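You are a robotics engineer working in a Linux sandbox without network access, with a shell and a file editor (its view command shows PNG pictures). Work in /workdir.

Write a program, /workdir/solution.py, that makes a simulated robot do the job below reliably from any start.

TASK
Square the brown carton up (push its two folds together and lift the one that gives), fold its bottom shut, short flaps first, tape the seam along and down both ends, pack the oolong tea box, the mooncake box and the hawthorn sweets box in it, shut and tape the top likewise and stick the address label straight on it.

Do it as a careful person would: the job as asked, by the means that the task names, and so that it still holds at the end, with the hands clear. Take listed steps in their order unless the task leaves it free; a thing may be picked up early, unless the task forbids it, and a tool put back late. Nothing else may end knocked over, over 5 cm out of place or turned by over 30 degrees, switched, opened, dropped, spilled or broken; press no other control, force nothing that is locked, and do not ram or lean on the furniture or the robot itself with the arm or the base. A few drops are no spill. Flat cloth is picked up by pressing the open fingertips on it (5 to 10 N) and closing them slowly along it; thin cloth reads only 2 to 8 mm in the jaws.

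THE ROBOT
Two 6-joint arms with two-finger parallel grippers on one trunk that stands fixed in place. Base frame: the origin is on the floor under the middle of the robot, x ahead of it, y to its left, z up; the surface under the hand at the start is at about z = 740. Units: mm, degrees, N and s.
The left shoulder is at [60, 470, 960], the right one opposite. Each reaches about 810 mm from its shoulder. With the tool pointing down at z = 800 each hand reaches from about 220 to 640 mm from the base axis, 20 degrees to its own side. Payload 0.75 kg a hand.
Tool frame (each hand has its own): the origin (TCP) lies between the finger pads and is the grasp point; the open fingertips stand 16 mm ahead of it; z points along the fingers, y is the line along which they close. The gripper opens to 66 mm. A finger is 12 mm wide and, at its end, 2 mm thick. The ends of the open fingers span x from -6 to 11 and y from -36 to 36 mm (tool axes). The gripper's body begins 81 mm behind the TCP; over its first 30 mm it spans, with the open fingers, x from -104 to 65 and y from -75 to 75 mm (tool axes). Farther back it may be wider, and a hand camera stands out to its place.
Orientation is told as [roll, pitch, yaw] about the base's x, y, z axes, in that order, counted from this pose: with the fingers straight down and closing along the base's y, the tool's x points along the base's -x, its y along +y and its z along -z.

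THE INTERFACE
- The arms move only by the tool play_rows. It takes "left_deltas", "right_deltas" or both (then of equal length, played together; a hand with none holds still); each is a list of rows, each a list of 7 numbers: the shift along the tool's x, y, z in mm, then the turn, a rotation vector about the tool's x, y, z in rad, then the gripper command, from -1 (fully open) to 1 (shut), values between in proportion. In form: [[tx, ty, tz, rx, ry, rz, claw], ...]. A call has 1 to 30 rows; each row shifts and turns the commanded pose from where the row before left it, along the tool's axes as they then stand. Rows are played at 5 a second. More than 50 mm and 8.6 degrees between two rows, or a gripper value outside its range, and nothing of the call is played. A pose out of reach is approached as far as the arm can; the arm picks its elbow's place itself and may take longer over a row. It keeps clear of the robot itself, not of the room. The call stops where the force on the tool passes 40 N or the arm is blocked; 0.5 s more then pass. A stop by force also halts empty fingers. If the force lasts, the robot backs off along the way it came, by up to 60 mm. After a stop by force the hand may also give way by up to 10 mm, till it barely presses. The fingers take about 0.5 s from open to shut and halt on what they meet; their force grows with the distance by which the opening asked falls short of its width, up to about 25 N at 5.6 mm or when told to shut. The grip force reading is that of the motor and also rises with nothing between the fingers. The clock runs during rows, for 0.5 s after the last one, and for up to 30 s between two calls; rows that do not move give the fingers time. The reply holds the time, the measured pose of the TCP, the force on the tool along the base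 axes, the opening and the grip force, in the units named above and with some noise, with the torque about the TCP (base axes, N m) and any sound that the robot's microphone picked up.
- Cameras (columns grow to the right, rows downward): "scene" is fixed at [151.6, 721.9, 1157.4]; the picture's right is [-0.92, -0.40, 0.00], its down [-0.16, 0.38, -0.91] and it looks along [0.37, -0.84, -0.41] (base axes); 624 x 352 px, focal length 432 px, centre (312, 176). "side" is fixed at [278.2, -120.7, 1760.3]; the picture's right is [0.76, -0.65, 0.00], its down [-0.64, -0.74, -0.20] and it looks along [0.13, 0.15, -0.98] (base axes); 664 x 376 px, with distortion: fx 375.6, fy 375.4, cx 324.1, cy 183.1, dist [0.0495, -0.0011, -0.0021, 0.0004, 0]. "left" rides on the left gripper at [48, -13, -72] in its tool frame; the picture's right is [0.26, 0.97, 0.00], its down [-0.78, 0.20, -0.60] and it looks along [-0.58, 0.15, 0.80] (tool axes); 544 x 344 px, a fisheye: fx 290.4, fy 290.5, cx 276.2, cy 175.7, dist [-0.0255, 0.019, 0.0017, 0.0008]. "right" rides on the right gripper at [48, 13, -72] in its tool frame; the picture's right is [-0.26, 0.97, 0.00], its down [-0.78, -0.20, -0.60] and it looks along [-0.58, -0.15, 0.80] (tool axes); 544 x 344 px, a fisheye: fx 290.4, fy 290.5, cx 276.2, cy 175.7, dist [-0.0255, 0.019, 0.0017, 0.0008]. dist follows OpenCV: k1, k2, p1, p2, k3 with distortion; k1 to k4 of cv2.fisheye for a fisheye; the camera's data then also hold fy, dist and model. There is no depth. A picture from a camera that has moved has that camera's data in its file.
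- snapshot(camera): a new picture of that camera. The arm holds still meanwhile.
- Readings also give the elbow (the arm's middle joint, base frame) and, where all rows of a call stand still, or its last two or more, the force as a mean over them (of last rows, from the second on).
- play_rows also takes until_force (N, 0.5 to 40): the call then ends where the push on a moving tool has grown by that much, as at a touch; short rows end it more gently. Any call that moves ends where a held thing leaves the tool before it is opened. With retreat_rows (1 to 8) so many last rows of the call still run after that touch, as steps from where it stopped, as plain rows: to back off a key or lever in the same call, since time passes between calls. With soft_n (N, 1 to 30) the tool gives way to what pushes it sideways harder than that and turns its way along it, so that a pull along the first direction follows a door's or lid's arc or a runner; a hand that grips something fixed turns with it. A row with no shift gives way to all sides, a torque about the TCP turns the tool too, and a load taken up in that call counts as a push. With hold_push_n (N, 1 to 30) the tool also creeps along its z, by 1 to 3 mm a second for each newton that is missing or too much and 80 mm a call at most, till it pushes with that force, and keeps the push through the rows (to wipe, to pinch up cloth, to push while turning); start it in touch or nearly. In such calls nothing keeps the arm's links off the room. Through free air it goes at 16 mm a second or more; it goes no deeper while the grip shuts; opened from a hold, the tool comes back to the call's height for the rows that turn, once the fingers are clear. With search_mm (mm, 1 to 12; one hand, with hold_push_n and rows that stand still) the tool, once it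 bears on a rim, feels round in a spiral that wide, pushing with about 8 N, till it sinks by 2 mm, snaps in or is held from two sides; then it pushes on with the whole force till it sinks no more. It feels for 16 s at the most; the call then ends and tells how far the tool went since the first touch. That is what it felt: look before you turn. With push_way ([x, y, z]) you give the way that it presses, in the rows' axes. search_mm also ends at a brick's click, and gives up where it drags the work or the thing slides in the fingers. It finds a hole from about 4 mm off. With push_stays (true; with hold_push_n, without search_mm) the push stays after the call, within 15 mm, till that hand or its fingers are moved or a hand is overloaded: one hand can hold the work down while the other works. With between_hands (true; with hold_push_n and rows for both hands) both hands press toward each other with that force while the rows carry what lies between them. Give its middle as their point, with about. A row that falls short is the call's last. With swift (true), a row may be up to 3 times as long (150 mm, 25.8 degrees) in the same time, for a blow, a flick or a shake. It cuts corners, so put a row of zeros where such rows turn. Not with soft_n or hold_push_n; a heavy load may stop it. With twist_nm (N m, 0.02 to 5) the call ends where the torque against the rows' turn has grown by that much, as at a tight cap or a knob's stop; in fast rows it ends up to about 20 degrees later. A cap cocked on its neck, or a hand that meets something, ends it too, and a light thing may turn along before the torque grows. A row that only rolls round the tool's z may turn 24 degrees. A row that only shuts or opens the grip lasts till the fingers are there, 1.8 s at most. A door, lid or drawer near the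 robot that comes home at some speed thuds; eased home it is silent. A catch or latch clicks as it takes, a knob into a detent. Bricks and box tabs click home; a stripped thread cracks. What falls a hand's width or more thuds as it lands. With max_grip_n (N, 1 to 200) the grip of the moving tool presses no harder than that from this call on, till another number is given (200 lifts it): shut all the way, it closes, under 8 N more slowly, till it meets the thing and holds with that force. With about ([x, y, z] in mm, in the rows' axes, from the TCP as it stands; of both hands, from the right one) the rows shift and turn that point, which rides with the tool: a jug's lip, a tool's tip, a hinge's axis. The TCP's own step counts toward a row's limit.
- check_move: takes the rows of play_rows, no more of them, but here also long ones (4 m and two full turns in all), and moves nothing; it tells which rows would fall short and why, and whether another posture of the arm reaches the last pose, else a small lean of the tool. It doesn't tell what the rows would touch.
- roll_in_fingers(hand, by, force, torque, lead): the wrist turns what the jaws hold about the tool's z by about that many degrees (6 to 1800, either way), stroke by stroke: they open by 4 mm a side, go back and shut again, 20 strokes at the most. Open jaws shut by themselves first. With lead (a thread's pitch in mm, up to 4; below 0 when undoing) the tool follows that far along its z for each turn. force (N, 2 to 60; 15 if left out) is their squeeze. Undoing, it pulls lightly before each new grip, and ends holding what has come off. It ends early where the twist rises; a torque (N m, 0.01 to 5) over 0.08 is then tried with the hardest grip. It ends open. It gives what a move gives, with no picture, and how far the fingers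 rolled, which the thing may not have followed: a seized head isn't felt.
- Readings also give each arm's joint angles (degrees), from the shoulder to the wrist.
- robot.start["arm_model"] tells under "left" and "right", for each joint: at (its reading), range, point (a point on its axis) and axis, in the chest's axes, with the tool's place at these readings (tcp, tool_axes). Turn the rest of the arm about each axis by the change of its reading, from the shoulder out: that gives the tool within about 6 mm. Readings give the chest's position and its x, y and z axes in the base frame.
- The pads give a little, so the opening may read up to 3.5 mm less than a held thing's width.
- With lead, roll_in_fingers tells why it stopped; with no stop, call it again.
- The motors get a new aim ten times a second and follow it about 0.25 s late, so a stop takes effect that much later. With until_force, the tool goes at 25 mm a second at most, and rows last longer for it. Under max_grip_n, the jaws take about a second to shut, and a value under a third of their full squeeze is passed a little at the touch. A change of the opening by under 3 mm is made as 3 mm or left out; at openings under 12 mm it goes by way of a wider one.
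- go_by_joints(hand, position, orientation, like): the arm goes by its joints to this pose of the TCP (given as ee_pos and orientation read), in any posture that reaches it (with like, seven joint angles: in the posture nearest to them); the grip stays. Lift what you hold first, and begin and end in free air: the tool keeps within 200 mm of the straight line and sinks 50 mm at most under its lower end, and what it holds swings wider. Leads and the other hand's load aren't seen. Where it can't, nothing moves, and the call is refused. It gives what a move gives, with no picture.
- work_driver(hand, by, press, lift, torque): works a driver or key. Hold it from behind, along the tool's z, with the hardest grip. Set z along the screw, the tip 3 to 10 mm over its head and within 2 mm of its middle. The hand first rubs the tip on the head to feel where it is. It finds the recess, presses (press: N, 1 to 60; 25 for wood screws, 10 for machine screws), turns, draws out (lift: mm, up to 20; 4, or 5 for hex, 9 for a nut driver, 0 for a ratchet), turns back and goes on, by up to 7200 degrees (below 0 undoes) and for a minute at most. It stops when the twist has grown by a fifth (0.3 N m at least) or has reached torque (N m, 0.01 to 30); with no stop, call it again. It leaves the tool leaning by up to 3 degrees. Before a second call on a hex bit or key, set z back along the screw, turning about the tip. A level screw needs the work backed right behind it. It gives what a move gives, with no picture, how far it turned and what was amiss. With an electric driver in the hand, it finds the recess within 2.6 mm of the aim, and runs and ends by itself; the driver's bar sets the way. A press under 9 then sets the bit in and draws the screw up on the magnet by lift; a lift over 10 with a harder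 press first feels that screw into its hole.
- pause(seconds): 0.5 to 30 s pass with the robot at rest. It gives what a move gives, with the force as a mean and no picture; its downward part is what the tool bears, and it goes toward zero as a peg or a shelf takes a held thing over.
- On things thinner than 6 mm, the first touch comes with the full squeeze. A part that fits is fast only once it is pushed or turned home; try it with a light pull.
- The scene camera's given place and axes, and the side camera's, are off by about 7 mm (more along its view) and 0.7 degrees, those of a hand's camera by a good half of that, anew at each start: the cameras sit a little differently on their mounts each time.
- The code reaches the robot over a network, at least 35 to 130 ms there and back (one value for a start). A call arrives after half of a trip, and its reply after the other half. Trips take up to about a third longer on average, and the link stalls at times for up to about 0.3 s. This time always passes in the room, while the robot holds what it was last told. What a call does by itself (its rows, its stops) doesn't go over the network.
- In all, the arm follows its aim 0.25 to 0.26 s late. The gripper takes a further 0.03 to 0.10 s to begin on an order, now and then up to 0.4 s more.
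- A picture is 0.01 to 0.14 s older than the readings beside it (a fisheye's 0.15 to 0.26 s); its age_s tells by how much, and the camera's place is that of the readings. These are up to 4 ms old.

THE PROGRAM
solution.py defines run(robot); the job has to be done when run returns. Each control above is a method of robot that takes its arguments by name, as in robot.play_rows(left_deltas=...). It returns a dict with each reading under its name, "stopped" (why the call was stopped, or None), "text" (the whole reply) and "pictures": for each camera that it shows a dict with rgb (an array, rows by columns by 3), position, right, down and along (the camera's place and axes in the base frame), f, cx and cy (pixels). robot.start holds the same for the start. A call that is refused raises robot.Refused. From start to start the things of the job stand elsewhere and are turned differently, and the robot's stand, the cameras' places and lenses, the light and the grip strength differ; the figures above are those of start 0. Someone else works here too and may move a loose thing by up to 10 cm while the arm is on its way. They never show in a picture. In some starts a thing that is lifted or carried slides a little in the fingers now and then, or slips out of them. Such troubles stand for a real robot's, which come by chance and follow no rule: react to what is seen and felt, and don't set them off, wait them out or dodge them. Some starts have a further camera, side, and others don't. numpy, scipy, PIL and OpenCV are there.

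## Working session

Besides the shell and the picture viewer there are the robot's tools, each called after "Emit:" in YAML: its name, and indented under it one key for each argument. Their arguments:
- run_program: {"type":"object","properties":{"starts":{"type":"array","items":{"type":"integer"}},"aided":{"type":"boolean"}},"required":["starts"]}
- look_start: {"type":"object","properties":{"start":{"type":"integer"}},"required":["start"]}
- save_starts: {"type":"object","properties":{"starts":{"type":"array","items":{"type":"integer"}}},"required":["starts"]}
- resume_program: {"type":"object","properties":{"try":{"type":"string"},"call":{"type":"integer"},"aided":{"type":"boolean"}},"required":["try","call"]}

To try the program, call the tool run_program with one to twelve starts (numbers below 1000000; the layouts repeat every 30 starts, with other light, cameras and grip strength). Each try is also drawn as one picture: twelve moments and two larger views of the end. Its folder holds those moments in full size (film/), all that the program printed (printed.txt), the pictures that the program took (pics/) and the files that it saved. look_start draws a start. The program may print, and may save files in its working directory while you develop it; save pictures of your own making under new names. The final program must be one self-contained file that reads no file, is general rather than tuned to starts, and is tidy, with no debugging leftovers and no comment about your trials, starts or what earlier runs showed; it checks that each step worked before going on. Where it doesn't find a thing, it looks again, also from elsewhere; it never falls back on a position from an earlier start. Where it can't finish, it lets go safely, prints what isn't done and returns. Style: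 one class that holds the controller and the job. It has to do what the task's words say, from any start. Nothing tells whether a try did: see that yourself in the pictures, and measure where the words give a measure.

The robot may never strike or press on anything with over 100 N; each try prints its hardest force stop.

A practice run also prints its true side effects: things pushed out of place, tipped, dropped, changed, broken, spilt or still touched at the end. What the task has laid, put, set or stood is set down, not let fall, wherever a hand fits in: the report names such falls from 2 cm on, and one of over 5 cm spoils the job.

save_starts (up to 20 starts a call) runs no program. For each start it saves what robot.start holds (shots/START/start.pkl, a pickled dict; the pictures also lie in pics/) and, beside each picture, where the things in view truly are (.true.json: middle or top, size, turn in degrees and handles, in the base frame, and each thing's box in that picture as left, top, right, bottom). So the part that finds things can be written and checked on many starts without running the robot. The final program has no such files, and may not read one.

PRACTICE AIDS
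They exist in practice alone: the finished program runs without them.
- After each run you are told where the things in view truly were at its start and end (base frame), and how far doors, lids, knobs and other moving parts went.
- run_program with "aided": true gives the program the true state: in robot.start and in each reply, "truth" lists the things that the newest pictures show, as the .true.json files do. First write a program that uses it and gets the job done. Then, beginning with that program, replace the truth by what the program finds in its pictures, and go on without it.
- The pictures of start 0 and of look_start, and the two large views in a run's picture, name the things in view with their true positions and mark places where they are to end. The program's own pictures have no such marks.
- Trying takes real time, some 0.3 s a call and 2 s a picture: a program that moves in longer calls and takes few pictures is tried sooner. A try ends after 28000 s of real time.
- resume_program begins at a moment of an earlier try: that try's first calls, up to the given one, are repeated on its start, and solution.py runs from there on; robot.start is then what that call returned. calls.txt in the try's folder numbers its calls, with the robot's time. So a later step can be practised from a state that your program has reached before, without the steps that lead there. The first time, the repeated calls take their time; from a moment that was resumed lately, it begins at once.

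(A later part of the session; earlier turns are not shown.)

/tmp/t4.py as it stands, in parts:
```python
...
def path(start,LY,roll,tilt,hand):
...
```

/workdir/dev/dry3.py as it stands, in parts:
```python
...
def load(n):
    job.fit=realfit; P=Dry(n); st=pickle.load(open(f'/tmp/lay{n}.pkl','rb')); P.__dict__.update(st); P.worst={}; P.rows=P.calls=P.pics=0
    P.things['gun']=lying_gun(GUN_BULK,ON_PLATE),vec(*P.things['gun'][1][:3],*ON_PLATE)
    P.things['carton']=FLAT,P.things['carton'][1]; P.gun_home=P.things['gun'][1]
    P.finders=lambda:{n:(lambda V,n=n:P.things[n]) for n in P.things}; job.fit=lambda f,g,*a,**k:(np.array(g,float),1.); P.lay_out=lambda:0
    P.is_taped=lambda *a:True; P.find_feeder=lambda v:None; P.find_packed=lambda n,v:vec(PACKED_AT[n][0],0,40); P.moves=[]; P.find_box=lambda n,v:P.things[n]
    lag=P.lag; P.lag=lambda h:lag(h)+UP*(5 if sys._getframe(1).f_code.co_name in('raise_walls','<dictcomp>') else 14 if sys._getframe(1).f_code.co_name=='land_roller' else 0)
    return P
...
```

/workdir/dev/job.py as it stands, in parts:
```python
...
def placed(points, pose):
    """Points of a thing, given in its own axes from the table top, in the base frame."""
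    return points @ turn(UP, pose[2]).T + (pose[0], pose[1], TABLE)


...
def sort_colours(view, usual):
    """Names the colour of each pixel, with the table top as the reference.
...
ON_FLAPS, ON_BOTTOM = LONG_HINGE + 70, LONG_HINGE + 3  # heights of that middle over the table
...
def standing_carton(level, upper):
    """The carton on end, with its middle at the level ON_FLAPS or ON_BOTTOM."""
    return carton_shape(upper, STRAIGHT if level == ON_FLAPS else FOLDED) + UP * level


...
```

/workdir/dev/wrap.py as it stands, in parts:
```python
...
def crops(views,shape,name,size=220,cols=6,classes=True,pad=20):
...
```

```bash
cd /workdir; cat dev/src/10_vision.py; cat dev/src/70_pack.py dev/src/80_label.py
```

```text
# ------------------------------------------------------------------------------------ vision
# A shape is an array of quadrilaterals, each wound anticlockwise as seen from outside.

TABLE_TOP, CARD, TAPE, YELLOW, RED, GREEN, GREY, DARK, WHITE, UNSEEN = range(10)
# Logarithms of red and blue over green, relative to the table top, of the first seven colours.
TINTS = np.array([(0, 0), (.38, -.2), (.57, -.47), (.42, -.8), (1, 0), (-.3, -.15), (.16, .11)])
CARTON_COLOURS = (CARD, TAPE)
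NEARBY = (10, 5, 3)  # pixels by which an edge is looked for, round by round
CELL = 4.0
PLAN = np.stack(np.meshgrid(np.arange(120, 900, CELL), np.arange(-640, 680, CELL), indexing='ij'), -1)
BLOCK_FACES = np.array([(0, 1, 3, 2), (4, 6, 7, 5), (0, 4, 5, 1), (2, 3, 7, 6), (0, 2, 6, 4), (1, 5, 7, 3)])


def corners(*spans):
    return np.array(list(itertools.product(*spans)), float)


def block(xs, ys, zs):
    return corners(xs, ys, zs)[BLOCK_FACES]


def disc(centre, radius, side=1):
    """A level disc that faces up (side 1) or down (side -1)."""
    rim = centre + radius * np.array([heading(side * 15 * i) for i in range(25)])
    return np.array([(centre, *rim[i:i + 3]) for i in range(0, 24, 2)])


def project(view, points):
    """The pixels at which a view shows points."""
    local = (points - view['eye']) @ view['axes']
    radius = norm(local[..., :2]) + 1e-9
    k = view.get('dist')
    if view.get('model') == 'fisheye':
        slant = np.minimum(np.arctan2(radius, local[..., 2]), 1.5)
        flat = local[..., :2] * (slant * np.polyval([*k[::-1], 1], slant ** 2) / radius)[..., None]
    else:
        flat = local[..., :2] / np.maximum(local[..., 2], radius / 2)[..., None]
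        if k is not None:
            x, y, r2 = flat[..., 0], flat[..., 1], norm(flat) ** 2
            gain = np.polyval([k[4], k[1], k[0], 1], r2)
            flat = np.stack([x * gain + 2 * k[2] * x * y + k[3] * (r2 + 2 * x * x),
                             y * gain + 2 * k[3] * x * y + k[2] * (r2 + 2 * y * y)], -1)
    return flat * (view['f'], view.get('fy', view['f'])) + (view['cx'], view['cy'])


def lookup(image, pixels, outside, order=0):
    return map_coordinates(image, np.moveaxis(pixels[..., ::-1], -1, 0), order=order, cval=outside)


def plan_at(height):
    return np.dstack([PLAN, np.full(PLAN.shape[:2], TABLE + height)])


def cells(points):
    """The (column, row) places of points on the plan."""
    return ((points[..., :2] - PLAN[0, 0]) / CELL)[..., ::-1]


def sort_colours(view, usual):
    """Names the colour of each pixel, with the table top as the reference.

    usual is the table's tint and brightness in the camera's last picture, or None. Returns
    them for this picture.
    """
    logs = np.log(cv2.GaussianBlur(view['rgb'].astype(np.float32), (0, 0), 1) + 4)
    tones = np.dstack([logs[..., 0] - logs[..., 1], logs[..., 2] - logs[..., 1], logs[..., 1]])
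    pixels = project(view, plan_at(0)[42:112, 40:280])
    seen = np.column_stack([lookup(tones[..., i], pixels, np.nan).ravel() for i in range(3)])
    seen = seen[np.isfinite(seen[:, 0])]
    if usual is None:
        seen = seen[seen[:, 2] > np.percentile(seen[:, 2], 80) - .6]
        usual = np.median(seen[seen[:, 0] < np.percentile(seen[:, 0], 30)], 0)
    for _ in range(5):
        alike = (norm(seen[:, :2] - usual[:2]) < .08) & (np.abs(seen[:, 2] - usual[2]) < .5)
        if alike.sum() > 150:
            usual = np.median(seen[alike], 0)
    tones -= usual
    colour = norm(tones[:, :, None, :2] - TINTS).argmin(2).astype(np.uint8)
    colour[(colour == GREY) & (tones[..., 2] > .1)] = WHITE
    colour[((colour == GREY) & (tones[..., 2] < -.35)) | (logs.max(2) < usual[2] - 1.3)] = DARK
    view['colour'] = colour
    view['light'] = ((view['rgb'] + 4.0) / np.exp(usual[2] + vec(usual[0], 0, usual[1]))).astype(np.float32)
    return usual


def screens(colours):
    """The colours of what may hide a thing of these colours: the robot, and the carton."""
    return (DARK, UNSEEN) if CARD in colours else (DARK, UNSEEN, CARD)


def share(views, height, colours):
    """For each cell of the plan at a height, the share of the views that show these colours."""
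    plane = plan_at(height)
    seen = np.array([lookup(view['colour'], project(view, plane), UNSEEN) for view in views])
    hits = np.isin(seen, colours)
    return (hits.sum(0) / ((hits | ~np.isin(seen, screens(colours))).sum(0) + .3)).astype(np.float32)


def footprint(shape, margin=0):
    """The cells of the plan that lie under a shape or within a margin of it."""
    mask = np.zeros(PLAN.shape[:2], np.uint8)
    for quad in cells(shape):
        cv2.fillPoly(mask, [np.int32(quad * 16)], 1, shift=4)
    return room(mask > 0) <= margin


def room(taken):
    """For each cell of the plan, the distance to the nearest one that is taken."""
    return CELL * distance_transform_edt(~taken)


def stencil(shape, angle, radius):
    """The cells that a shape covers when turned by angle, in a square of so many cells a side."""
    mask = np.zeros((2 * radius + 1,) * 2, np.uint8)
    for quad in shape @ turn(UP, angle).T:
        cv2.fillPoly(mask, [np.int32((quad[:, 1::-1] / CELL + radius) * 16)], 1, shift=4)
    return mask


def search(parts, angles, allowed=True):
    """The pose at which (shape, plan of shares) parts match best, and its score up to 1."""
    radius = int(max(norm(shape[..., :2]).max() for shape, _ in parts) / CELL) + 6
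    best = None, -np.inf
    for angle in angles:
        score = 0
        for shape, shares in parts:
            inside = stencil(shape, angle, radius)
            around = cv2.dilate(inside, np.ones((9, 9), np.uint8)) - inside
            kernel = inside / inside.sum() - .5 * around / around.sum()
            score = score + cv2.filter2D(shares, -1, kernel, borderType=cv2.BORDER_CONSTANT) / len(parts)
        score = np.where(allowed, score, -1)
        cell = np.unravel_index(score.argmax(), score.shape)
        if score[cell] > best[1]:
            best = vec(*PLAN[cell], angle), score[cell]
    return best


def search_near(views, shape, pose, colours):
    """The pose near a given one at which the views show the corners of a shape in its colours."""
    points = np.unique(shape.reshape(-1, 3).round(-1), axis=0) * (.9, .9, .95)
    shifts = corners(np.arange(-140, 141, 14), np.arange(-140, 141, 14), (0,))
    best = None, -np.inf
    for angle in pose[2] + np.arange(-48, 49, 12):
        spots = placed(points, (*pose[:2], angle)) + shifts[:, None]
        seen = np.concatenate([lookup(view['colour'], project(view, spots), DARK) for view in views], 1)
        score = np.isin(seen, colours).sum(1) + (seen == DARK).sum(1) / 2
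        if score.max() > best[1]:
            best = vec(*pose[:2] + shifts[score.argmax(), :2], angle, *pose[3:]), score.max()
    return best[0]


def showing(views, shape, colours):
    """The views in which these colours fill a good part of the place of a shape."""
    mix = np.random.default_rng(0).dirichlet(np.ones(4), 30)
    points = (mix @ shape).reshape(-1, 3)
    filled = vec(*(np.isin(lookup(view['colour'], project(view, points), UNSEEN), colours).mean() for view in views))
    return [view for view, part in zip(views, filled) if part >= .6 * filled.max()]


def outline(view, shape):
    """Points on the outline of a shape in a view: (first corner, second corner, part of the way
    between them), their pixels, and the outward normals there."""
    normals = np.cross(shape[:, 2] - shape[:, 0], shape[:, 3] - shape[:, 1])
    faces = np.flatnonzero((normals * (view['eye'] - shape[:, 0])).sum(1) > 0)
    first = 4 * faces[:, None] + (0, 1, 2, 3)
    second = np.roll(first, -1, 1)
    points = shape.reshape(-1, 3)
    steps = np.linspace(0, 1, 6, endpoint=False)[:, None]
    rims = project(view, points[first][:, :, None] * (1 - steps) + points[second][:, :, None] * steps)
    covered = np.zeros([2 * size for size in view['colour'].shape], np.uint8)
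    for rim in rims:
        cv2.fillPoly(covered, [np.int32(rim.reshape(-1, 2) * 32)], 1, shift=4)
    first, second = first.ravel(), second.ravel()
    counts = np.round(norm(project(view, points[first]) - project(view, points[second])) / 6).astype(int)
    part = np.concatenate([(np.arange(count) + .5) / max(count, 1) for count in (0, *counts)])[:, None]
    first, second = np.repeat(first, counts), np.repeat(second, counts)
    pixels, further = (project(view, points[first] * (1 - t) + points[second] * t) for t in (part, part + 1e-3))
    normals = (further - pixels)[:, ::-1] * (-1, 1) / (norm(further - pixels)[:, None] + 1e-12)
    free = np.all([lookup(covered, 2 * (pixels + normals * out), 1) == 0 for out in (1, 4)], 0)
    return (first[free], second[free], part[free]), pixels[free], normals[free]


def match_outline(view, shape, colours, reach):
    """Looks up to reach pixels across the outline of a shape for the edge of these colours.

    Returns the outline points that found one, the edge's pixels, the normals, and the number
    of outline points that nothing hides.
    """
    points, pixels, normals = outline(view, shape)
    steps = np.arange(-reach - 5, reach + 5.1, .5)
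    across = pixels[:, None] + normals[:, None] * steps[:, None]
    seen = lookup(view['colour'], across, DARK)
    inside = np.isin(seen, colours)
    if WHITE in colours:
        weights, beyond = np.full(3, .1), ~inside
    else:
        weights = np.exp(np.insert(TINTS[colours[0]], 1, 0))
        weights, beyond = unit(weights - weights.mean()), ~inside & (seen != DARK)
    contrast = lookup(view['light'] @ np.float32(weights), across, 0, order=1)
    fall = -gaussian_filter1d(contrast, 2, axis=1, order=1)
    fall *= np.roll(inside, 5, 1) & np.roll(beyond, -5, 1) & np.roll(beyond, -8, 1) & (np.abs(steps) <= reach)
    best = (fall * np.exp(-(steps / reach) ** 2)).argmax(1)
    rows = np.arange(len(best))
    found = fall[rows, best] > .006
    middle = len(steps) // 2
    shown = found | ~np.isin(seen[:, [middle - 6, middle + 6]], screens(colours)).any(1)
    return [part[found] for part in points], across[rows, best][found], normals[found], shown.sum()


def fit_together(shapes_of, guess, spread, views, palette, reaches):
    """Fits the values of some shapes so that the outline of each follows the edges of its colours.

    Returns the values and the share of the visible outlines that agrees with them.
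    """
    guess = np.asarray(guess, float)

    def match(view, shapes, reach):
        found, shown, before = [], 0, 0
        for shape, colours in zip(shapes, palette):
            (first, second, part), pixels, normals, count = match_outline(view, shape, colours, reach)
            found.append((first + before, second + before, part, pixels, normals))
            shown, before = shown + count, before + 4 * len(shape)
        return [np.concatenate(column) for column in zip(*found)], shown

    def misses(values):
        points = np.concatenate(shapes_of(values)).reshape(-1, 3)
        return np.concatenate([
            ((project(view, points[first] * (1 - part) + points[second] * part) - pixels) * normals).sum(1)
            for view, ((first, second, part, pixels, normals), _) in zip(views, matches)])

    scaled = np.zeros(len(guess))
    for reach in reaches:
        shapes = shapes_of(guess + scaled * spread)
        matches = [match(view, shapes, reach) for view in views]
        scaled = least_squares(lambda s: np.r_[misses(guess + s * spread), s], scaled, loss='cauchy',
                               f_scale=max(1, reach / 4), max_nfev=8, xtol=1e-4, ftol=1e-4).x
    values = guess + scaled * spread
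    return values, (np.abs(misses(values)) < 1.5).sum() / (sum(shown for _, shown in matches) + 5)


def fit(shape_of, guess, spread, views, colours, reaches=(20, 10, 5, 3)):
    return fit_together(lambda values: [shape_of(values)], guess, spread, views, [colours], reaches)


    # ------------------------------------------------------------------------------ packing

    def packing_grip(self, name):
        """An upright grip on the middle of a box that lies flat, with the box moved first if it has none."""
        for _ in range(6):
            self.find_again(name)
            for grip in self.box_grips(name, (PACKING_TILT,)):
                if abs(grip[1][0]) < 1:
                    return grip
            self.shift_box(name, norm(PLAN - PACKING_POSE[RIGHT][:2]) < 250)
        raise RuntimeError(f'there is no way to take the {name}')

    def find_packed(self, name, views):
        """Where views show a box inside the carton, in the carton's frame, or None."""
        colour, size = BOXES[name]
        floor = FLOOR + PACKED_AT[name][1]
        spots = corners(np.arange(-95, 96, 5), np.arange(-65, 66, 5), (floor + size[2],))
        points = placed(spots, self.things['carton'][1])
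        seen = max((lookup(view['colour'], project(view, points), UNSEEN) == colour for view in views), key=np.sum)
        return spots[seen].mean(0) if 25 * seen.sum() > size[0] * size[1] / 4 else None

    def pack_box(self, name):
        """Sets a box down across the carton.

        The hand only just fits between the short flaps, so for a place off the middle it leans toward the middle.
        """
        grip = self.packing_grip(name)
        hand = grip[0]
        self.place_carton(PACKING_POSE[hand])
        pose = self.things['carton'][1]
        along, rest = PACKED_AT[name]
        _, width, height = np.ptp(self.things[name][0], axis=(0, 1))
        if rest:
            along = np.clip(np.mean([spot[0] for spot in self.packed.values()]), -8, 8)

        def inside(side, lift):
            axes = turn(UP, pose[2]) @ turn(LEFTWARD, -PACKING_ROLL * np.sign(PACKED_AT[name][0]))
            return aim(placed(vec(along, 3 * side, FLOOR + rest + height + lift), pose),
                       axes @ facing(90 * side, PACKING_TILT))

        def roll(waypoint):
            return inverse(hand, waypoint['place'], waypoint['axes'])[5]

        taking = roll(self.gripping(grip, self.things[name][1]))
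        side = min((1, -1), key=lambda side: abs(roll(inside(side, 0)) - taking) + 9 * max(0, abs(roll(inside(side, 0))) - 160))
        above = 190 - FLOOR - rest
        raised = self.gripping(grip, (*PARKING[hand], self.things[name][1][2]), 195)
        if not self.take_box(name, grip):
            raise RuntimeError(f'the {name} is not in the hand')
        self.travel({hand: raised})
        self.travel({hand: inside(side, above)})
        self.go({hand: [inside(side, 95)]}, SLOW, rest=1)
        self.settle(hand)
        self.go({hand: [inside(side, 2)]}, CREEP, rest=1)
        self.release(hand, width - 2, above)

    def is_packed(self, name):
        """Whether a box is in the carton, or else on the table."""
        self.find_standing()

        def finder(views):
            spot = self.find_packed(name, views)
            return self.find_box(name, views) if spot is None else (None, spot)

        shape, place = self.insist(finder, name)
        if shape is None:
            self.packed[name] = place
            del self.things[name]
        return shape is None
    # -------------------------------------------------------------------------------- label

    def pinching(self, pose, point, tilt):
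        """The waypoint of the right hand with its fingertips at a point of a thing, one over the other.

        They are tilted down along the thing, and skewed so that the hand keeps off the carton at the feeder.
        """
        skew = np.clip(10 - self.things['feeder'][1][2], 0, 40)
        return tip_aim(placed(point, pose), turn(UP, pose[2]) @ turn(LEFTWARD, tilt) @ turn(UP, skew) @ frame(AHEAD, UP))

    def take_label(self):
        """Pinches the label's free end and lifts the label off its feeder."""
        self.find_again('feeder')
        pose = self.things['feeder'][1]

        def at(along, lift):
            return self.pinching(pose, vec(along - 43, 0, 76 + lift), tilt)

        for tilt in (32, 27, 22, 17):
            postures = [inverse(RIGHT, *at(-28, lift).values(), LABEL_POSTURE) for lift in (0, 100)]
            if max(q[4] for q in postures) < -17:
                break
        self.go({RIGHT: [aim(claw=opening(30))]})
        self.by_joints(RIGHT, postures[1])
        self.go({RIGHT: [at(-40, 55)]}, SLOW, rest=2)
        seen, support = fit(lambda v: placed(LABEL, v), pose, (5, 5, 3), self.look(RIGHT), (WHITE,), NEARBY)
        if support > .5 and norm(seen - pose) < 20:
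            pose[:] = seen
        self.go({RIGHT: [at(-28, 4)]}, SLOW, rest=1)
        self.settle(RIGHT)
        self.go({RIGHT: [at(0, 0)]}, CREEP, rest=1)
        self.settle(RIGHT)
        self.go({RIGHT: [aim(claw=SHUT)]}, rest=5, max_grip_n=200)
        self.go({RIGHT: [at(-8, 12), at(-10, 80)]}, CREEP)
        self.go({RIGHT: [at(-10, 125)]}, SLOW)

    def laying(self, angle, lift=0):
        """The waypoint that has the label's far end in its place on the carton, and the rest raised by an angle."""
        point = vec(57 - 100 * cos(angle), LABEL_ASIDE, 2 * ON_BOTTOM + 100 * sin(angle) + lift)
        return self.pinching(self.things['carton'][1], point, 24)

    def stick_label(self):
        """Lays the label on the carton, far end first. The left hand holds it while the right one lets go."""
        pose = self.things['carton'][1]

        def pressing(along, lift, force=0):
            place = placed(vec(along, LABEL_ASIDE, 2 * ON_BOTTOM + lift), pose)
            return tip_aim(place, facing(pose[2] - 90, 25), opening(0), -force * UP, 1)

        self.go({RIGHT: [self.laying(44, 25)]}, rest=2)
        left_behind = self.find_feeder(self.look(LEFT, *self.fixed_cameras))
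        if left_behind and norm(left_behind[1] - self.things['feeder'][1]) < 25:
            raise RuntimeError('the label has stayed on its feeder')
        self.settle(RIGHT, within=2)
        self.travel({LEFT: pressing(25, 130)})
        self.go({RIGHT: [self.laying(angle) for angle in (44, 33, 22, 12, 4)]}, CREEP, rest=1)
        self.go({LEFT: [pressing(25, 15)]})
        self.go({LEFT: [pressing(25, 0), pressing(25, 0, 12)]}, CREEP, rest=1)
        self.go({RIGHT: [aim(claw=opening(12))]}, rest=2)
        self.go({RIGHT: [self.shifted(RIGHT, 5 * UP - 45 * heading(pose[2]))]}, CREEP)
        self.go({RIGHT: [self.shifted(RIGHT, 110 * UP - 20 * heading(pose[2]))]})
        self.retire(RIGHT)
        for along in (-10, -45, 45):
            self.go({LEFT: [self.shifted(LEFT, 25 * UP, push=NO_PUSH), pressing(along, 20)]}, SLOW)
            self.go({LEFT: [pressing(along, 0), pressing(along, 0, 10)]}, CREEP, rest=2)
        self.go({LEFT: [pressing(45, 100)]})

    def label(self):
        self.take_label()
        self.stick_label()

    def is_labelled(self):
        """Whether the label lies on the carton, parallel to the seam."""
        pose = self.find_standing(FOLDED)
        shape = LABEL + UP * (2 * ON_BOTTOM - 76)
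        for post in [REST, *ELSEWHERE]:
            guess = vec(*placed(LABEL_ASIDE * LEFTWARD, pose)[:2], pose[2])
            seen, support = fit(lambda v: placed(shape, v), guess, (15, 15, 10), self.look_from(post), (WHITE,))
            if support > .5 and norm(seen[:2] - guess[:2]) < 45:
                return abs(seen[2] - pose[2]) < 10
        return False
```

```bash
cd /workdir; sed -n 150,260p dev/wrap.py; cat dev/s.sh dev/p.sh; cat /tmp/stat.py; ls -d runs/119* tries/119* 2>/dev/null; ls
```

```text
    P.robot.snapshot(camera='scene'); t=P.robot.truth.get('red tape gun'); c=P.robot.truth.get('brown carton')
    if not t or P.gun_grip is None: return
    p,Q=P.pose(LEFT); G=Q@P.gun_grip[1]; pose=P.things['carton'][1]
    h=vec(*t['handles'][0])-t['centre']; hm=G@vec(-93.7,-19,0); Gt=turn(np.cross(unit(hm),unit(h)),57.3)@G
    a=pose[2]+wrap(c['yaw']-pose[2],180); Rt=turn(UP,a); side=np.sign((vec(*c['centre'])-placed(0*UP,pose))@Rt[:,1]); mid=vec(*c['centre'])-71.5*side*Rt[:,1]; mid[2]=TABLE+P.level+ON_BOTTOM-(3 if P.level==ON_BOTTOM else 0)
    x=Rt.T@Gt[:,0]; xm=Rt.T@G[:,0]
    print('      T roller',((t['centre']+Gt@GUN_ROLLER-mid)@Rt).round(),'model',((p+Q@P.contact[LEFT]-mid)@Rt).round(),'lean %.0f/%.0f side %.0f'%(np.degrees(np.arctan2(-x[0],-x[2])),np.degrees(np.arctan2(-xm[0],-xm[2])),np.degrees(np.arcsin(x[1]))),'carton',((mid-placed(0*UP,pose))@Rt)[:2].round(),'top',c['centre'][2]-740)
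def seat(P):
    """true minus model of the gun, in the gun's axes"""
    t=P.robot.truth.get('red tape gun')
    if not t or P.gun_grip is None: return
    p,Q=P.pose(LEFT); m=p+Q@P.gun_grip[0]; G=Q@P.gun_grip[1]
    h=vec(*t['handles'][0])-t['centre']; hm=G@vec(-93.7,-19,0); Gt=turn(np.cross(unit(hm),unit(h)),57.3)@G
    print('      T seat',((t['centre']+Gt@GUN_PIVOT-m-G@GUN_PIVOT)@G).round(),turn_of(G.T@Gt)[1:].round())
class Quit(BaseException): pass
def whole(P,upto=99,moves=False,patience=1):
    """the whole job from the marked step on, with marks and prints"""
    trace(P,moves,True); S=P.steps(); lay=P.lay_out
    P.lay_out=lambda:(lay(),mark(P,'laid'))
    if P.robot.truth:
        mv=P.move
        def m(paths,*a,**k):
            r=mv(paths,*a,**k); fr=sys._getframe(1)
            if fr.f_back.f_code.co_name in('tape_runs','land_roller','tape_far_end','tape_near_end') and LEFT in paths and any(np.any(w.get('push',0)) for w in paths[LEFT][-1:]): print('  #%d w %.1f a %d'%(P.robot.n,P.width(LEFT),P.tape_aside)); roller(P)
            return r
        P.move=m
    def wrap_action(name,f):
        def g():
            try: return f()
            except Exception as e:
                print('FAIL #%d'%P.robot.n,name,repr(e)[:200],[(x.name,x.lineno) for x in traceback.extract_tb(sys.exc_info()[2]) if x.filename.endswith('job.py')][-4:]); show(P); ang(P); raise
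        return g
    def wrap_check(name,f):
        def g():
            r=wrap_action('check '+name,f)()
            if not r:
                print('NOT YET #%d'%P.robot.n,name); ang(P)
                if P.attempt>=patience: raise Quit
            return r
        return g
    try:
        while P.done<min(upto,len(S)):
            name,a,c=S[P.done]
            if not P.achieve(name,wrap_action(name,a),wrap_check(name,c)): print('GAVE UP',name); P.withdraw(); break
            P.done+=1; mark(P,name); ang(P)
            if 'tape' in name: tell(P,'gun')
            if 'pack' in name: tell(P,name[9:])
            if 'label' in name: tell(P,'label')
    except Quit: print('GAVE UP early')
    except Exception: print('CRASH',traceback.format_exc()[-900:])
    print('\n'*3000)
def true_gun(t,G):
    """true axes of the gun from centre, handle, yaw and tilt, near G"""
    h=vec(*t['handles'][0])-t['centre']
    def res(v):
        R=G@turn(v); x=R[:,0]
        return np.r_[(R@vec(-93.7,-19,0)-h)/.45,(np.degrees(np.arccos(R[2,2]))-t.get('tilt',0))/.3,wrap(bearing(x)-t['yaw'])*norm(x[:2])/(.3*norm(x[:2])+.05),v/15]
    return G@turn(least_squares(res,np.zeros(3)).x)
def roller_of(t,c,pq,grip,pose,level):
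    p,Q=pq; G=Q@grip[1]; Gt=true_gun(t,G)
    a=pose[2]+wrap(c['yaw']-pose[2],180); Rt=turn(UP,a); side=np.sign((vec(*c['centre'])-placed(0*UP,pose))@Rt[:,1]); mid=vec(*c['centre'])-71.5*side*Rt[:,1]; mid[2]=TABLE+level+ON_BOTTOM-(3 if level==ON_BOTTOM else 0)
    f=lambda v:'[%s]'%' '.join('%.0f'%x for x in v)
    off=(mid-placed(0*UP,pose))@Rt
    return 'roller %s believed %s rot %s carton %s'%(f((t['centre']+Gt@GUN_ROLLER-mid)@Rt),f((p+Q@grip[0]+G@GUN_ROLLER-placed(UP*(level+ON_BOTTOM),pose))@turn(UP,pose[2])),f(turn_of(G.T@Gt)),f([*off[:2],a-pose[2]]))
def roller(P):
    P.robot.snapshot(camera='scene'); t=P.robot.truth.get('red tape gun'); c=P.robot.truth.get('brown carton')
    if t and P.gun_grip is not None: print('      T',roller_of(t,c,P.pose(LEFT),P.gun_grip,P.things['carton'][1],P.level))
def st(P,tag=''):
    """true seat against the nominal one"""
    t=P.robot.truth.get('red tape gun'); p,Q=P.pose(LEFT); seat_=facing(180,0).T@turn(LEFTWARD,GUN_DROOP); off=facing(180,0).T@(GUN_PIVOT-GUN_HOLD)-seat_@GUN_PIVOT; G=Q@seat_; Gt=true_gun(t,G)
    print(tag,'#%d w%.1f g%.1f'%(P.robot.n,P.width(LEFT),P.reading['left_gripper_force']),'pivot',((t['centre']+Gt@GUN_PIVOT-(p+Q@off)-G@GUN_PIVOT)@G).round(),'rot',turn_of(G.T@Gt).round(1))
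def picviews(folder,first,last):
    """views from a try's pics, with the cameras as told"""
    import json; V=[]
    for f in sorted(glob.glob(folder+'/pics/*.png')):
        n,cam=os.path.basename(f)[:-4].split('_')
        if first<=int(n)<=last:
            v=json.load(open(f[:-4]+'.json')); v.update(rgb=cv2.imread(f)[...,::-1].copy(),camera=cam,eye=vec(*v['position']),axes=np.column_stack([v['right'],v['down'],v['along']])); sort_colours(v,None); V.append(v)
    return V
#!/bin/bash
# summary of the last N runs: s.sh N
for d in $(ls -d /workdir/runs/* | tail -${1:-1}); do echo "--- $(basename $d)"; grep -E "^(FAIL|NOT YET|GAVE|CRASH|While|Not done|== call|  File|[A-Za-z]+Error)|!!" $d/printed.txt | grep -v "\['heard: [rip, snap]*'\]" | sed -E 's/== call ([0-9]+) t=([0-9]+) (.*)/[\1 \3]/; s/ the / /g; s/  +/ /g' | cut -c1-${2:-230} | awk '/^\[/{printf "%s ",$0; n=1; next}{if(n)print ""; n=0; print}END{print ""}'; done
#!/bin/bash
# compact print of the last run: p.sh [first [last]]
f=$(ls -d /workdir/runs/* | tail -1)/printed.txt; [ -n "$RUN" ] && f=$(ls -d /workdir/runs/$RUN /workdir/runs/$RUN* 2>/dev/null | head -1)/printed.txt
python3 - "$f" "${1:-0}" "${2:-9999}" <<'P'
import sys,re
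L=open(sys.argv[1]).read().replace('\n      T ','  T ').split('\n'); n=0; last=[]
for l in L:
    m=re.search(r'(?:#|== call )(\d+)',l)
    if m: n=int(m.group(1))
    if '  T ' in l:
        a,*ts=l.split('  T '); l=' T '.join([a]+[t for t in ts if t not in last]); last=ts
    if l.strip() and int(sys.argv[2])<=n<=int(sys.argv[3]): print(re.sub(r'  +',' ',l.replace('-0 ','0 '))[:260])
P
import re,glob,sys,numpy as np
np.set_printoptions(precision=0,suppress=True,linewidth=200)
for pat in sys.argv[1:]:
  for d in sorted(glob.glob('/workdir/runs/'+pat)):
    t=open(d+'/printed.txt').read()
    for seg in t.split('fit grip_handle')[1:]:
        R=[(float(m[0]),int(m[1]),*[np.array(x.split(),float) for x in m[2:]]) for m in re.findall(r'#\d+ w ([\d.]+) a (-?\d+)\s+T roller \[(.*?)\] believed \[(.*?)\] rot \[(.*?)\] carton \[(.*?)\]',seg)]
        if not R: continue
        top=[r for r in R if 5<r[2][2]<16 and -85<r[2][0]<100 and r[3][2]>0]; far=[r for r in R if r[3][2]<-15 and r[3][0]>60]; near=[r for r in R if r[3][0]<-70 and r[3][2]<-50]
        f=lambda r:'%s %s'%((r[2]-r[3]+(*r[5][:2],0)).round()+0,r[4]+0)
        print(d[-11:].ljust(11),'near%d y%3d'%(len(near),near[0][2][1]),f(near[0]).ljust(34),('top y%3d %s'%(top[1][2][1],f(top[1]))).ljust(42) if len(top)>1 else '',('far%d %s'%(len(far),far[0][2])) if far else '','snap' if 'snap, rip' in seg[:900] else '')
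runs/119_start1
runs/119_start11
runs/119_start12
runs/119_start14
runs/119_start15
runs/119_start16
runs/119_start18
runs/119_start25
runs/119_start26
runs/119_start4
dev
pics
runs
shots
solution.py
start0
v
```

```bash
cd /workdir; python3 /tmp/stat.py '114_*' '119_*'; ls -la --time-style=full-iso runs/119_start1/ | head -20; ls -ld --time-style=full-iso runs/11[3-9]*
```

```text
/114_start0 near1 y -9 [-19.  -4. -11.] [-6.  0.  7.]     top y -8 [9. 1. 1.] [-3. -1. -1.]          far1 [116.  -7. -78.] 
/114_start0 near1 y -3 [-22.  -3.  -7.] [-7. -1.  8.]     top y -2 [9. 1. 2.] [-1. -1. -1.]          far1 [122.  10. -75.] snap
114_start10 near1 y-17 [-22.  -8.  -9.] [-5.  2.  8.]     top y-13 [ 8. -2.  1.] [-2.  1. -2.]       far3 [118. -22. -79.] 
114_start10 near1 y -6 [-25.  -1.  -2.] [-6.  0.  8.]     top y -6 [6. 4. 2.] [-1.  0. -1.]          far1 [122.   2. -69.] snap
/114_start2 near2 y -3 [-15.   3.  -5.] [-7.  0.  7.]     top y  2 [8. 8. 1.] [-4. -1.  0.]          far1 [119.   3. -69.] 
/114_start2 near1 y -4 [-18.  -2.  -2.] [-4.  1.  8.]     top y  5 [ 9. 13.  3.] [-4. -2. -1.]       far1 [120.  11. -63.] snap
/114_start3 near1 y -9 [-22.  -1.  -3.] [-2.  1.  7.]     top y -1 [4. 6. 2.] [-2.  0. -1.]          far1 [118.   7. -63.] 
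/114_start3 near1 y  0 [-20.  -1.   0.] [-4.  1.  6.]     top y  2 [2. 6. 3.] [-2.  0. -1.]          far1 [119.   6. -59.] snap
/114_start5 near2 y -6 [-23.   4.  -9.] [-5.  1.  7.]     top y -5 [1. 8. 2.] [-2. -1. -1.]          far1 [118.   3. -77.] 
/114_start6 near1 y -8 [-18.  -6.  -9.] [-3.  1.  7.]     top y  1 [6. 6. 1.] [-4. -1. -1.]          far1 [120.   5. -62.] 
/114_start6 near1 y -4 [-20.  -4.  -5.] [-6.  1.  7.]     top y -1 [7. 6. 2.] [-2. -2. -1.]          far1 [119.   5. -57.] snap
/114_start8 near1 y -5 [-26.   7. -10.] [-5.  0.  7.]     top y -5 [3. 9. 2.] [-1. -1. -2.]          far1 [117.  -2. -66.] 
/114_start8 near1 y -4 [-28.   6.  -6.] [-8.  0.  8.]     top y -2 [ 3. 11.  3.] [-1. -2. -2.]       far1 [121.  10. -63.] snap
/114_start9 near2 y -8 [-28.   2.  -8.] [-3.  1.  8.]     top y  1 [-3. 14.  2.] [-1. -2.  0.]       far1 [118.   5. -68.] 
/114_start9 near2 y -2 [-29.   4.  -4.] [-5.  0.  7.]     top y  1 [-3. 12.  2.] [-4. -1.  0.]       far1 [121.  13. -67.] snap
/119_start1 near2 y-20 [-22. -14.  -6.] [3. 5. 6.]        top y-10 [2. 0. 1.] [ 1.  1. -2.]          far3 [114. -25. -84.] 
/119_start1 near1 y-14 [-25.  -8.  -4.] [-1.  3.  7.]     top y -5 [4. 4. 4.] [ 0.  0. -2.]          far1 [120.  -9. -69.] snap
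119_start12 near11 y-23 [-16. -20. -14.] [2. 5. 6.]          
119_start14 near1 y-10 [-21.  -4.  -7.] [5. 0. 6.]        top y -7 [-1.  1.  1.] [-1. -1. -1.]       far1 [116. -13. -72.] 
119_start14 near1 y -7 [-20.  -9.  -4.] [2. 1. 6.]        top y -5 [-1. -3.  3.] [ 0.  1. -1.]       far3 [ 89. -11.   9.] snap
119_start14 near1 y -7 [-21.  -9.  -5.] [4. 1. 6.]        top y -5 [ 0. -4.  3.] [ 1.  0. -1.]       far2 [ 87. -19.  10.] snap
119_start14 near1 y -6 [-23.  -6.   0.] [ 3. -1.  6.]     top y-10 [ 1. -7.  3.] [ 1.  0. -1.]       far2 [84. -1. 12.] snap
119_start15 near1 y  0 [-24.  11.  -3.] [-7.  1.  8.]     top y  1 [ 6. 14.  1.] [ 1.  0. -1.]       far1 [117.  -4. -70.] 
119_start15 near1 y  2 [-30.  10.  -3.] [-8.  0.  9.]     top y  5 [ 5. 18.  2.] [-2. -1. -1.]       far1 [122.   7. -65.] snap
119_start16 near1 y-13 [-28.  -8. -10.] [-1.  4.  7.]     top y -4 [-2.  1.  2.] [-3.  1. -1.]       far1 [117. -14. -80.] 
119_start16 near1 y-17 [-28. -16.  -5.] [0. 4. 7.]        top y -7 [-2. -3.  3.] [ 2.  1. -1.]       far1 [118. -14. -75.] snap
119_start25 near1 y -5 [-25.   6.  -5.] [-10.   1.   8.]  top y -6 [ 6. 10.  2.] [-1.  0. -1.]       far1 [118.  -4. -73.] 
119_start25 near1 y -7 [-25.   2.  -2.] [-7.  1.  8.]     top y -2 [ 8. 12.  2.] [ 0. -1. -2.]       far1 [120.   1. -69.] snap
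119_start26 near2 y-13 [-14.  -5.  -5.] [1. 1. 6.]        top y -7 [ 7. -3.  2.] [-2.  1. -1.]       far1 [115. -16. -72.] 
119_start26 near2 y-12 [-15.  -8.  -2.] [-1.  0.  6.]     top y-16 [ 5. -7.  3.] [-3.  2. -1.]       far1 [112. -12.   2.] snap
119_start26 near2 y-14 [-13.  -8.  -4.] [-5.  1.  6.]     top y-16 [ 9. -7.  3.] [-2.  2. -1.]       far2 [119. -24. -73.] snap
/119_start4 near1 y-16 [-30.  -3.  -8.] [-8.  3.  8.]     top y-18 [-1. -6.  2.] [-2.  4. -1.]        
total 154164
drwxr-xr-x   4 agent agent    4096 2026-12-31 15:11:58.143503174 +0000 .
drwxr-xr-x 151 agent agent    4096 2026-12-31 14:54:29.859453059 +0000 ..
-rw-r--r--   1 agent agent   12911 1970-01-01 00:00:00.000000000 +0000 calls.txt
drwxr-xr-x   2 agent agent    4096 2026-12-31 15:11:57.899503162 +0000 film
-rw-r--r--   1 agent agent 1208310 1970-01-01 00:00:00.000000000 +0000 film.png
drwxr-xr-x   2 agent agent   20480 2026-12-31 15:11:32.938008763 +0000 pics
-rw-r--r--   1 agent agent   13155 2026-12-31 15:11:34.672470317 +0000 printed.txt
-rw-r--r--   1 agent agent     121 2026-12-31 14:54:29.866746300 +0000 solution.py
-rw-r--r--   1 agent agent 3377966 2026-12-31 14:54:37.355653919 +0000 views007.pkl
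-rw-r--r--   1 agent agent 1499127 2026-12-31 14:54:41.248715220 +0000 views010.pkl
-rw-r--r--   1 agent agent 1499127 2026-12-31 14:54:45.943453828 +0000 views013.pkl
-rw-r--r--   1 agent agent 1499127 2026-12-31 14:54:49.533540386 +0000 views016.pkl
-rw-r--r--   1 agent agent 1499127 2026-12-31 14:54:55.243454273 +0000 views019.pkl
-rw-r--r--   1 agent agent 1499127 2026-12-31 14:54:58.780671065 +0000 views022.pkl
-rw-r--r--   1 agent agent 1499127 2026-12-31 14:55:03.287971801 +0000 views025.pkl
-rw-r--r--   1 agent agent 3377966 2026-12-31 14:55:11.015455027 +0000 views030.pkl
-rw-r--r--   1 agent agent 3377966 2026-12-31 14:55:16.653790378 +0000 views035.pkl
-rw-r--r--   1 agent agent  749660 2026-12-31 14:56:12.656285328 +0000 views038.pkl
-rw-r--r--   1 agent agent  749660 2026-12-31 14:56:30.814516116 +0000 views056.pkl
drwxr-xr-x 4 agent agent 4096 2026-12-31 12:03:51.762963614 +0000 runs/113_start7
drwxr-xr-x 4 agent agent 4096 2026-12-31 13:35:26.251226285 +0000 runs/114_start0
drwxr-xr-x 4 agent agent 4096 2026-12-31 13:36:31.011229381 +0000 runs/114_start10
drwxr-xr-x 4 agent agent 4096 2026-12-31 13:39:52.255239001 +0000 runs/114_start2
drwxr-xr-x 4 agent agent 4096 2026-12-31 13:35:09.139225467 +0000 runs/114_start3
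drwxr-xr-x 4 agent agent 4096 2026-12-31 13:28:40.295206878 +0000 runs/114_start5
drwxr-xr-x 4 agent agent 4096 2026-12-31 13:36:18.431228779 +0000 runs/114_start6
drwxr-xr-x 4 agent agent 4096 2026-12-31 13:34:25.327223372 +0000 runs/114_start8
drwxr-xr-x 4 agent agent 4096 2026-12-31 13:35:02.223225136 +0000 runs/114_start9
drwxr-xr-x 4 agent agent 4096 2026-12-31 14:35:31.011398615 +0000 runs/115_start5
drwxr-xr-x 4 agent agent 4096 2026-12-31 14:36:46.287402214 +0000 runs/116_start5
drwxr-xr-x 4 agent agent 4096 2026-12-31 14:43:44.443422204 +0000 runs/117_start22
drwxr-xr-x 4 agent agent 4096 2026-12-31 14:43:34.759421741 +0000 runs/117_start7
drwxr-xr-x 4 agent agent 4096 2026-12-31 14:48:06.359434725 +0000 runs/118_start15
drwxr-xr-x 4 agent agent 4096 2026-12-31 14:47:47.415433820 +0000 runs/118_start16
drwxr-xr-x 4 agent agent 4096 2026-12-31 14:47:49.927433940 +0000 runs/118_start26
drwxr-xr-x 4 agent agent 4096 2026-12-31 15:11:58.143503174 +0000 runs/119_start1
drwxr-xr-x 4 agent agent 4096 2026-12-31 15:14:19.303509922 +0000 runs/119_start11
drwxr-xr-x 4 agent agent 4096 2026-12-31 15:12:55.719505926 +0000 runs/119_start12
drwxr-xr-x 4 agent agent 4096 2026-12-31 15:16:29.855516163 +0000 runs/119_start14
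drwxr-xr-x 4 agent agent 4096 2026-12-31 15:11:30.455501850 +0000 runs/119_start15
drwxr-xr-x 4 agent agent 4096 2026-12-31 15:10:31.047499010 +0000 runs/119_start16
drwxr-xr-x 4 agent agent 4096 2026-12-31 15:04:52.719482836 +0000 runs/119_start18
drwxr-xr-x 4 agent agent 4096 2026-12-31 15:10:33.387499122 +0000 runs/119_start25
drwxr-xr-x 4 agent agent 4096 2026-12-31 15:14:09.243509441 +0000 runs/119_start26
drwxr-xr-x 4 agent agent 4096 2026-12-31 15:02:28.675475949 +0000 runs/119_start4
```

```bash
cd /workdir; RUN=119_start18 dev/p.sh 125 200 | head -60; echo ======; RUN=119_start11 dev/p.sh 60 200 | head -70
```

```text
== call 130 t=206 stand it on end T 300 93 861 y-100 t90 lw=90
 fit find_carton [350.4 44.3 45.3 -4.1 -4.1 -1.1 -2.2] 0.89
 fit find_carton [348.2 40.3 43.6 -1.5 41.1 -1.6 86.6] 0.86
 fit find_carton [349. 40.3 43.3 -1.2 65.9 -1.7 86.4] 0.85
 fit find_carton [349.4 41.1 43.1 -1.5 62.9 -1.5 86.5] 0.88
FAIL #175 shut and tape the bottom RuntimeError('the short flaps do not stay down') [('seal', 1735), ('shut_flaps', 1720)]
 #175 l 320 248 1064 lag -1 0 -1 F 3 -2 2 w 65.7 || r 320 -247 1064 lag 0 1 -1 F 3 2 2 w 65.7 T 294 99 861 y-135 t90 lb=86 lw=87 rb=88
Trying to shut and tape the bottom: the short flaps do not stay down
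 fit find_carton [349.5 42. 43.5 90. 90. 90. 90. ] 0.61
 fit find_carton [349.5 41.1 43.2 -1.7 62.8 -1.4 87. ] 0.86
NOT YET #189 shut and tape the bottom
 fit find_carton [350.8 41.7 42.8 -1.7 38.9 -1.5 86.6] 0.85
 fit find_carton [350.2 42.3 43.1 -2.9 20.3 -0.9 85.9] 0.85
 fit find_carton [350.8 41.7 42.9 -1.8 35.5 -1.3 41.4] 0.81
 fit find_carton [350.1 42.5 43.3 -3. 20.2 -0.4 40. ] 0.81
 fit find_carton [351.8 42.6 42.8 -1.6 46.6 -1.4 86.3] 0.85
 fit find_carton [352.6 44. 42.7 -1.7 41.7 -1.2 86.9] 0.86
======
== call 97 t=154 laid
 fit find_carton [413. -35.1 -91.3 92.6] 0.74
 fit find_carton [407.5 100.1 -89.3 0.9] 0.22
 fit find_carton [412.5 65.3 -90. 45.8] 0.16
 fit find_carton [414.3 51.5 -90.9 65.1] 0.30
== call 116 t=208 square the carton T 407 -27 742 y-90 t0 lw=92
 fit find_carton [372.5 72. 78.7 2.8 0.7 -4.7 3.8] 0.60
 fit find_carton [409.2 -3.8 -79.9 83.1] 0.17
 fit find_carton [329.5 76.5 -99.9 104.8] 0.28
 fit find_carton [368.6 76.2 83.1 0.2 2. -9.9 0.7] 0.44
 fit find_carton [ 327.5 78.5 -100.5 90.9] 0.26
 fit find_carton [ 333.3 76.8 -102.6 105.3] 0.24
== call 130 t=232 stand it on end T 293 93 856 y-100 t88 lw=89
 fit find_carton [353.7 43.4 46.3 -0.4 -1.2 -3.2 -0.9] 0.59
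 fit find_carton [353.8 43.4 46.4 -0.5 -1.1 -3.3 -1.3] 0.60
 fit find_carton [355. 45.1 46.4 0.6 0.1 -3.3 6.3] 0.46
 fit find_carton [355. 45.1 46.4 0.6 0.1 -3.3 6.3] 0.46
 fit find_carton [354.2 43.4 46.1 -0.9 -0.3 -2.7 0.1] 0.64
 fit find_carton [354.2 43.4 46.1 -0.9 -0.3 -2.7 0.1] 0.64
 fit find_carton [351.7 43.6 45.9 -0.7 87.4 -1.6 90.6] 0.65
 fit find_carton [351.6 43.5 45.9 -0.5 10. -1.6 90.9] 0.60
 fit find_carton [351.7 43.5 45.9 -0.7 87.3 -1.9 45.1] 0.61
 fit find_carton [351.7 43.4 45.9 -0.5 10. -2.1 35.5] 0.55
 fit find_carton [351.7 43.6 45.9 -0.7 87.4 -1.6 90.6] 0.65
 fit find_carton [351.6 43.5 45.9 -0.5 10. -1.6 90.9] 0.60
 fit find_carton [351.7 43.5 45.9 -0.7 87.3 -1.9 45.1] 0.61
 fit find_carton [351.7 43.4 45.9 -0.5 10. -2.1 35.5] 0.55
 fit find_carton [348.2 45.3 41.7 90. 90. 90. 90. ] 0.42
 fit find_carton [348.6 44.8 41.4 33.2 90. 90. 90. ] 0.45
 fit find_carton [348.1 44.7 42. 90. 90. 1.5 90. ] 0.44
 fit find_carton [348.8 45.2 41.4 90. 90. 90. 90. ] 0.43
 fit find_carton [348.6 44.7 41.5 32.9 90. 90. 90. ] 0.45
 fit find_carton [348.1 45. 42.1 90. 90. 1.6 90. ] 0.43
 fit find_carton [345.5 50.9 38.2 90. 90. 90. 90. ] 0.26
 fit find_carton [345.5 50.2 38.7 -0.7 90. 90. 90. ] 0.23
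 fit find_carton [346.7 47.3 40.5 90. 90. 4. 90. ] 0.31
 fit find_carton [328.5 59.4 78.1 90. 90. 90. 90. ] 0.19
 fit find_carton [332.7 45.8 75.9 -13.5 90. 90. 90. ] 0.21
 fit find_carton [330.2 52.6 76.9 90. 90. 1.7 90. ] 0.19
 fit find_carton [339.8 54.7 43.4 90. 90. 90. 90. ] 0.47
 fit find_carton [340.1 53.8 43.4 -15.7 90. 90. 90. ] 0.32
 fit find_carton [339.8 54.6 43.2 90. 90. 13.3 90. ] 0.50
 fit find_carton [339.7 54.9 43.4 90. 90. 90. 90. ] 0.49
 fit find_carton [340.1 54. 43.5 -14. 90. 90. 90. ] 0.31
 fit find_carton [339.7 54.9 43.4 90. 90. 13.3 90. ] 0.50
 fit find_carton [338.7 53.9 44.2 90. 90. 90. 90. ] 0.51
 fit find_carton [339.1 54.1 44.5 70.9 90. 90. 90. ] 0.47
 fit find_carton [338.9 53.8 44.2 90. 90. 13.4 90. ] 0.49
 fit find_carton [338.9 54. 44.2 90. 90. 90. 90. ] 0.50
 fit find_carton [339.3 53.6 44. -0.7 90. 90. 90. ] 0.37
 fit find_carton [339. 53.8 44.2 90. 90. 13.4 90. ] 0.48
 fit find_carton [341.7 53. 44.7 90. 90. 90. 90. ] 0.45
 fit find_carton [341.5 53.1 44.4 91.4 90. 90. 90. ] 0.45
 fit find_carton [342.3 51. 43.9 90. 90. 10. 90. ] 0.41
 fit find_carton [341.6 53.1 44.6 90. 90. 90. 90. ] 0.45
 fit find_carton [341.6 52. 43.9 -0.7 90. 90. 90. ] 0.36
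 fit find_carton [342.3 51.7 44.3 90. 90. 10.2 90. ] 0.41
 fit find_carton [348.4 39.4 22.4 90. 90. 90. 90. ] 0.30
 fit find_carton [352.6 42. 46.1 -0.7 90. 90. 90. ] 0.28
 fit find_carton [353.7 37.4 42.3 90. 90. -5. 90. ] 0.47
 fit find_carton [334.5 44.1 74.1 90. 90. 90. 90. ] 0.31
 fit find_carton [348.8 40.3 21.6 -0.7 90. 90. 90. ] 0.29
 fit find_carton [331.8 50.4 77.2 90. 90. -1.6 90. ] 0.23
FAIL #194 shut and tape the bottom RuntimeError('the carton is not to be seen') [('shut_flaps', 1729), ('find_standing', 1171), ('find_carton', 1165), ('insist', 813)]
 #194 l 290 367 1043 lag 0 0 0 F 3 0 2 w 65.8 || r 396 81 929 lag 1 -1 -1 F 2 0 18 w 59.3 T 281 111 861 y-135 t90 kb=90 kt=-3 fb=90 ft=8 lb=92 lw=89 rb=91
Trying to shut and tape the bottom: the carton is not to be seen
 fit find_carton [338.7 32.4 44. 90. 90. 90. 90. ] 0.53
 fit find_carton [338.7 32.6 43.9 -0.5 85.7 12.3 92.7] 0.42
 fit find_carton [338.8 32.5 43.9 77.4 74.5 82.6 86. ] 0.54
 fit find_carton [338.9 33. 43.7 53.5 77.7 54.6 77. ] 0.63
```

```bash
cd /workdir; ls runs/119_start11/views*.pkl | tr '\n' ' '; ls runs/119_start18/views*.pkl | tr '\n' ' '; cat > /tmp/a.py <<'E'
import sys; sys.path.insert(0,'/workdir/dev')
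from wrap import *
fs=sorted(glob.glob('runs/119_start11/views*.pkl')); f=[x for x in fs if 150<int(x[-7:-4])<175][0]; print(f)
V=pickle.load(open(f,'rb'))
for v in V: sort_colours(dict(v),None)
crops(V,placed(standing_carton(ON_FLAPS,(0,87,-1,90)),(351.7,43.6,45.9)),'v/a.png',size=330,cols=4)
fs=sorted(glob.glob('runs/119_start18/views*.pkl')); f=[x for x in fs if 150<int(x[-7:-4])<175][0]; print(f)
V=pickle.load(open(f,'rb'))
crops(V,placed(standing_carton(ON_FLAPS,(-1.5,86,-1.6,86)),(349,40.3,43.4)),'v/b.png',size=330,cols=4)
E
python3 /tmp/a.py
```

```text
runs/119_start11/views007.pkl runs/119_start11/views010.pkl runs/119_start11/views013.pkl runs/119_start11/views016.pkl runs/119_start11/views019.pkl runs/119_start11/views022.pkl runs/119_start11/views025.pkl runs/119_start11/views030.pkl runs/119_start11/views035.pkl runs/119_start11/views038.pkl runs/119_start11/views057.pkl runs/119_start11/views073.pkl runs/119_start11/views078.pkl runs/119_start11/views091.pkl runs/119_start11/views096.pkl runs/119_start11/views115.pkl runs/119_start11/views129.pkl runs/119_start11/views142.pkl runs/119_start11/views147.pkl runs/119_start11/views152.pkl runs/119_start11/views163.pkl runs/119_start11/views174.pkl runs/119_start11/views178.pkl runs/119_start11/views182.pkl runs/119_start11/views186.pkl runs/119_start11/views190.pkl runs/119_start11/views194.pkl runs/119_start11/views208.pkl runs/119_start11/views219.pkl runs/119_start11/views223.pkl runs/119_start11/views227.pkl runs/119_start11/views231.pkl runs/119_start11/views235.pkl runs/119_start11/views239.pkl runs/119_start11/views253.pkl runs/119_start11/views258.pkl runs/119_start11/views263.pkl runs/119_start11/views268.pkl runs/119_start11/views273.pkl runs/119_start11/views278.pkl runs/119_start11/views299.pkl runs/119_start11/views303.pkl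 runs/119_start11/views307.pkl runs/119_start11/views311.pkl runs/119_start11/views315.pkl runs/119_start11/views319.pkl runs/119_start11/views333.pkl runs/119_start11/views338.pkl runs/119_start11/views343.pkl runs/119_start11/views348.pkl runs/119_start11/views353.pkl runs/119_start11/views358.pkl runs/119_start11/views379.pkl runs/119_start11/views383.pkl runs/119_start11/views387.pkl runs/119_start11/views391.pkl runs/119_start11/views395.pkl runs/119_start11/views399.pkl runs/119_start11/views413.pkl runs/119_start11/views418.pkl runs/119_start11/views423.pkl runs/119_start11/views428.pkl runs/119_start11/views433.pkl runs/119_start11/views438.pkl runs/119_start11/views459.pkl runs/119_start11/views463.pkl runs/119_start11/views467.pkl runs/119_start11/views471.pkl runs/119_start11/views475.pkl runs/119_start11/views479.pkl runs/119_start11/views493.pkl runs/119_start11/views498.pkl runs/119_start11/views503.pkl runs/119_start11/views508.pkl runs/119_start11/views513.pkl runs/119_start11/views518.pkl runs/119_start11/views539.pkl runs/119_start11/views543.pkl runs/119_start11/views547.pkl runs/119_start11/views551.pkl runs/119_start11/views555.pkl runs/119_start11/views559.pkl runs/119_start11/views573.pkl runs/119_start11/views578.pkl runs/119_start11/views583.pkl runs/119_start11/views588.pkl runs/119_start11/views593.pkl runs/119_start11/views598.pkl runs/119_start18/views007.pkl runs/119_start18/views010.pkl runs/119_start18/views013.pkl runs/119_start18/views016.pkl runs/119_start18/views019.pkl runs/119_start18/views022.pkl runs/119_start18/views025.pkl runs/119_start18/views030.pkl runs/119_start18/views035.pkl runs/119_start18/views040.pkl runs/119_start18/views045.pkl runs/119_start18/views050.pkl runs/119_start18/views056.pkl runs/119_start18/views069.pkl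 runs/119_start18/views074.pkl runs/119_start18/views087.pkl runs/119_start18/views092.pkl runs/119_start18/views114.pkl runs/119_start18/views129.pkl runs/119_start18/views142.pkl runs/119_start18/views153.pkl runs/119_start18/views164.pkl runs/119_start18/views175.pkl runs/119_start18/views189.pkl runs/119_start18/views200.pkl runs/119_start18/views211.pkl runs/119_start18/views222.pkl runs/119_start18/views236.pkl runs/119_start18/views247.pkl runs/119_start18/views258.pkl runs/119_start18/views269.pkl runs/119_start18/views283.pkl runs/119_start11/views152.pkl
runs/119_start18/views153.pkl
```

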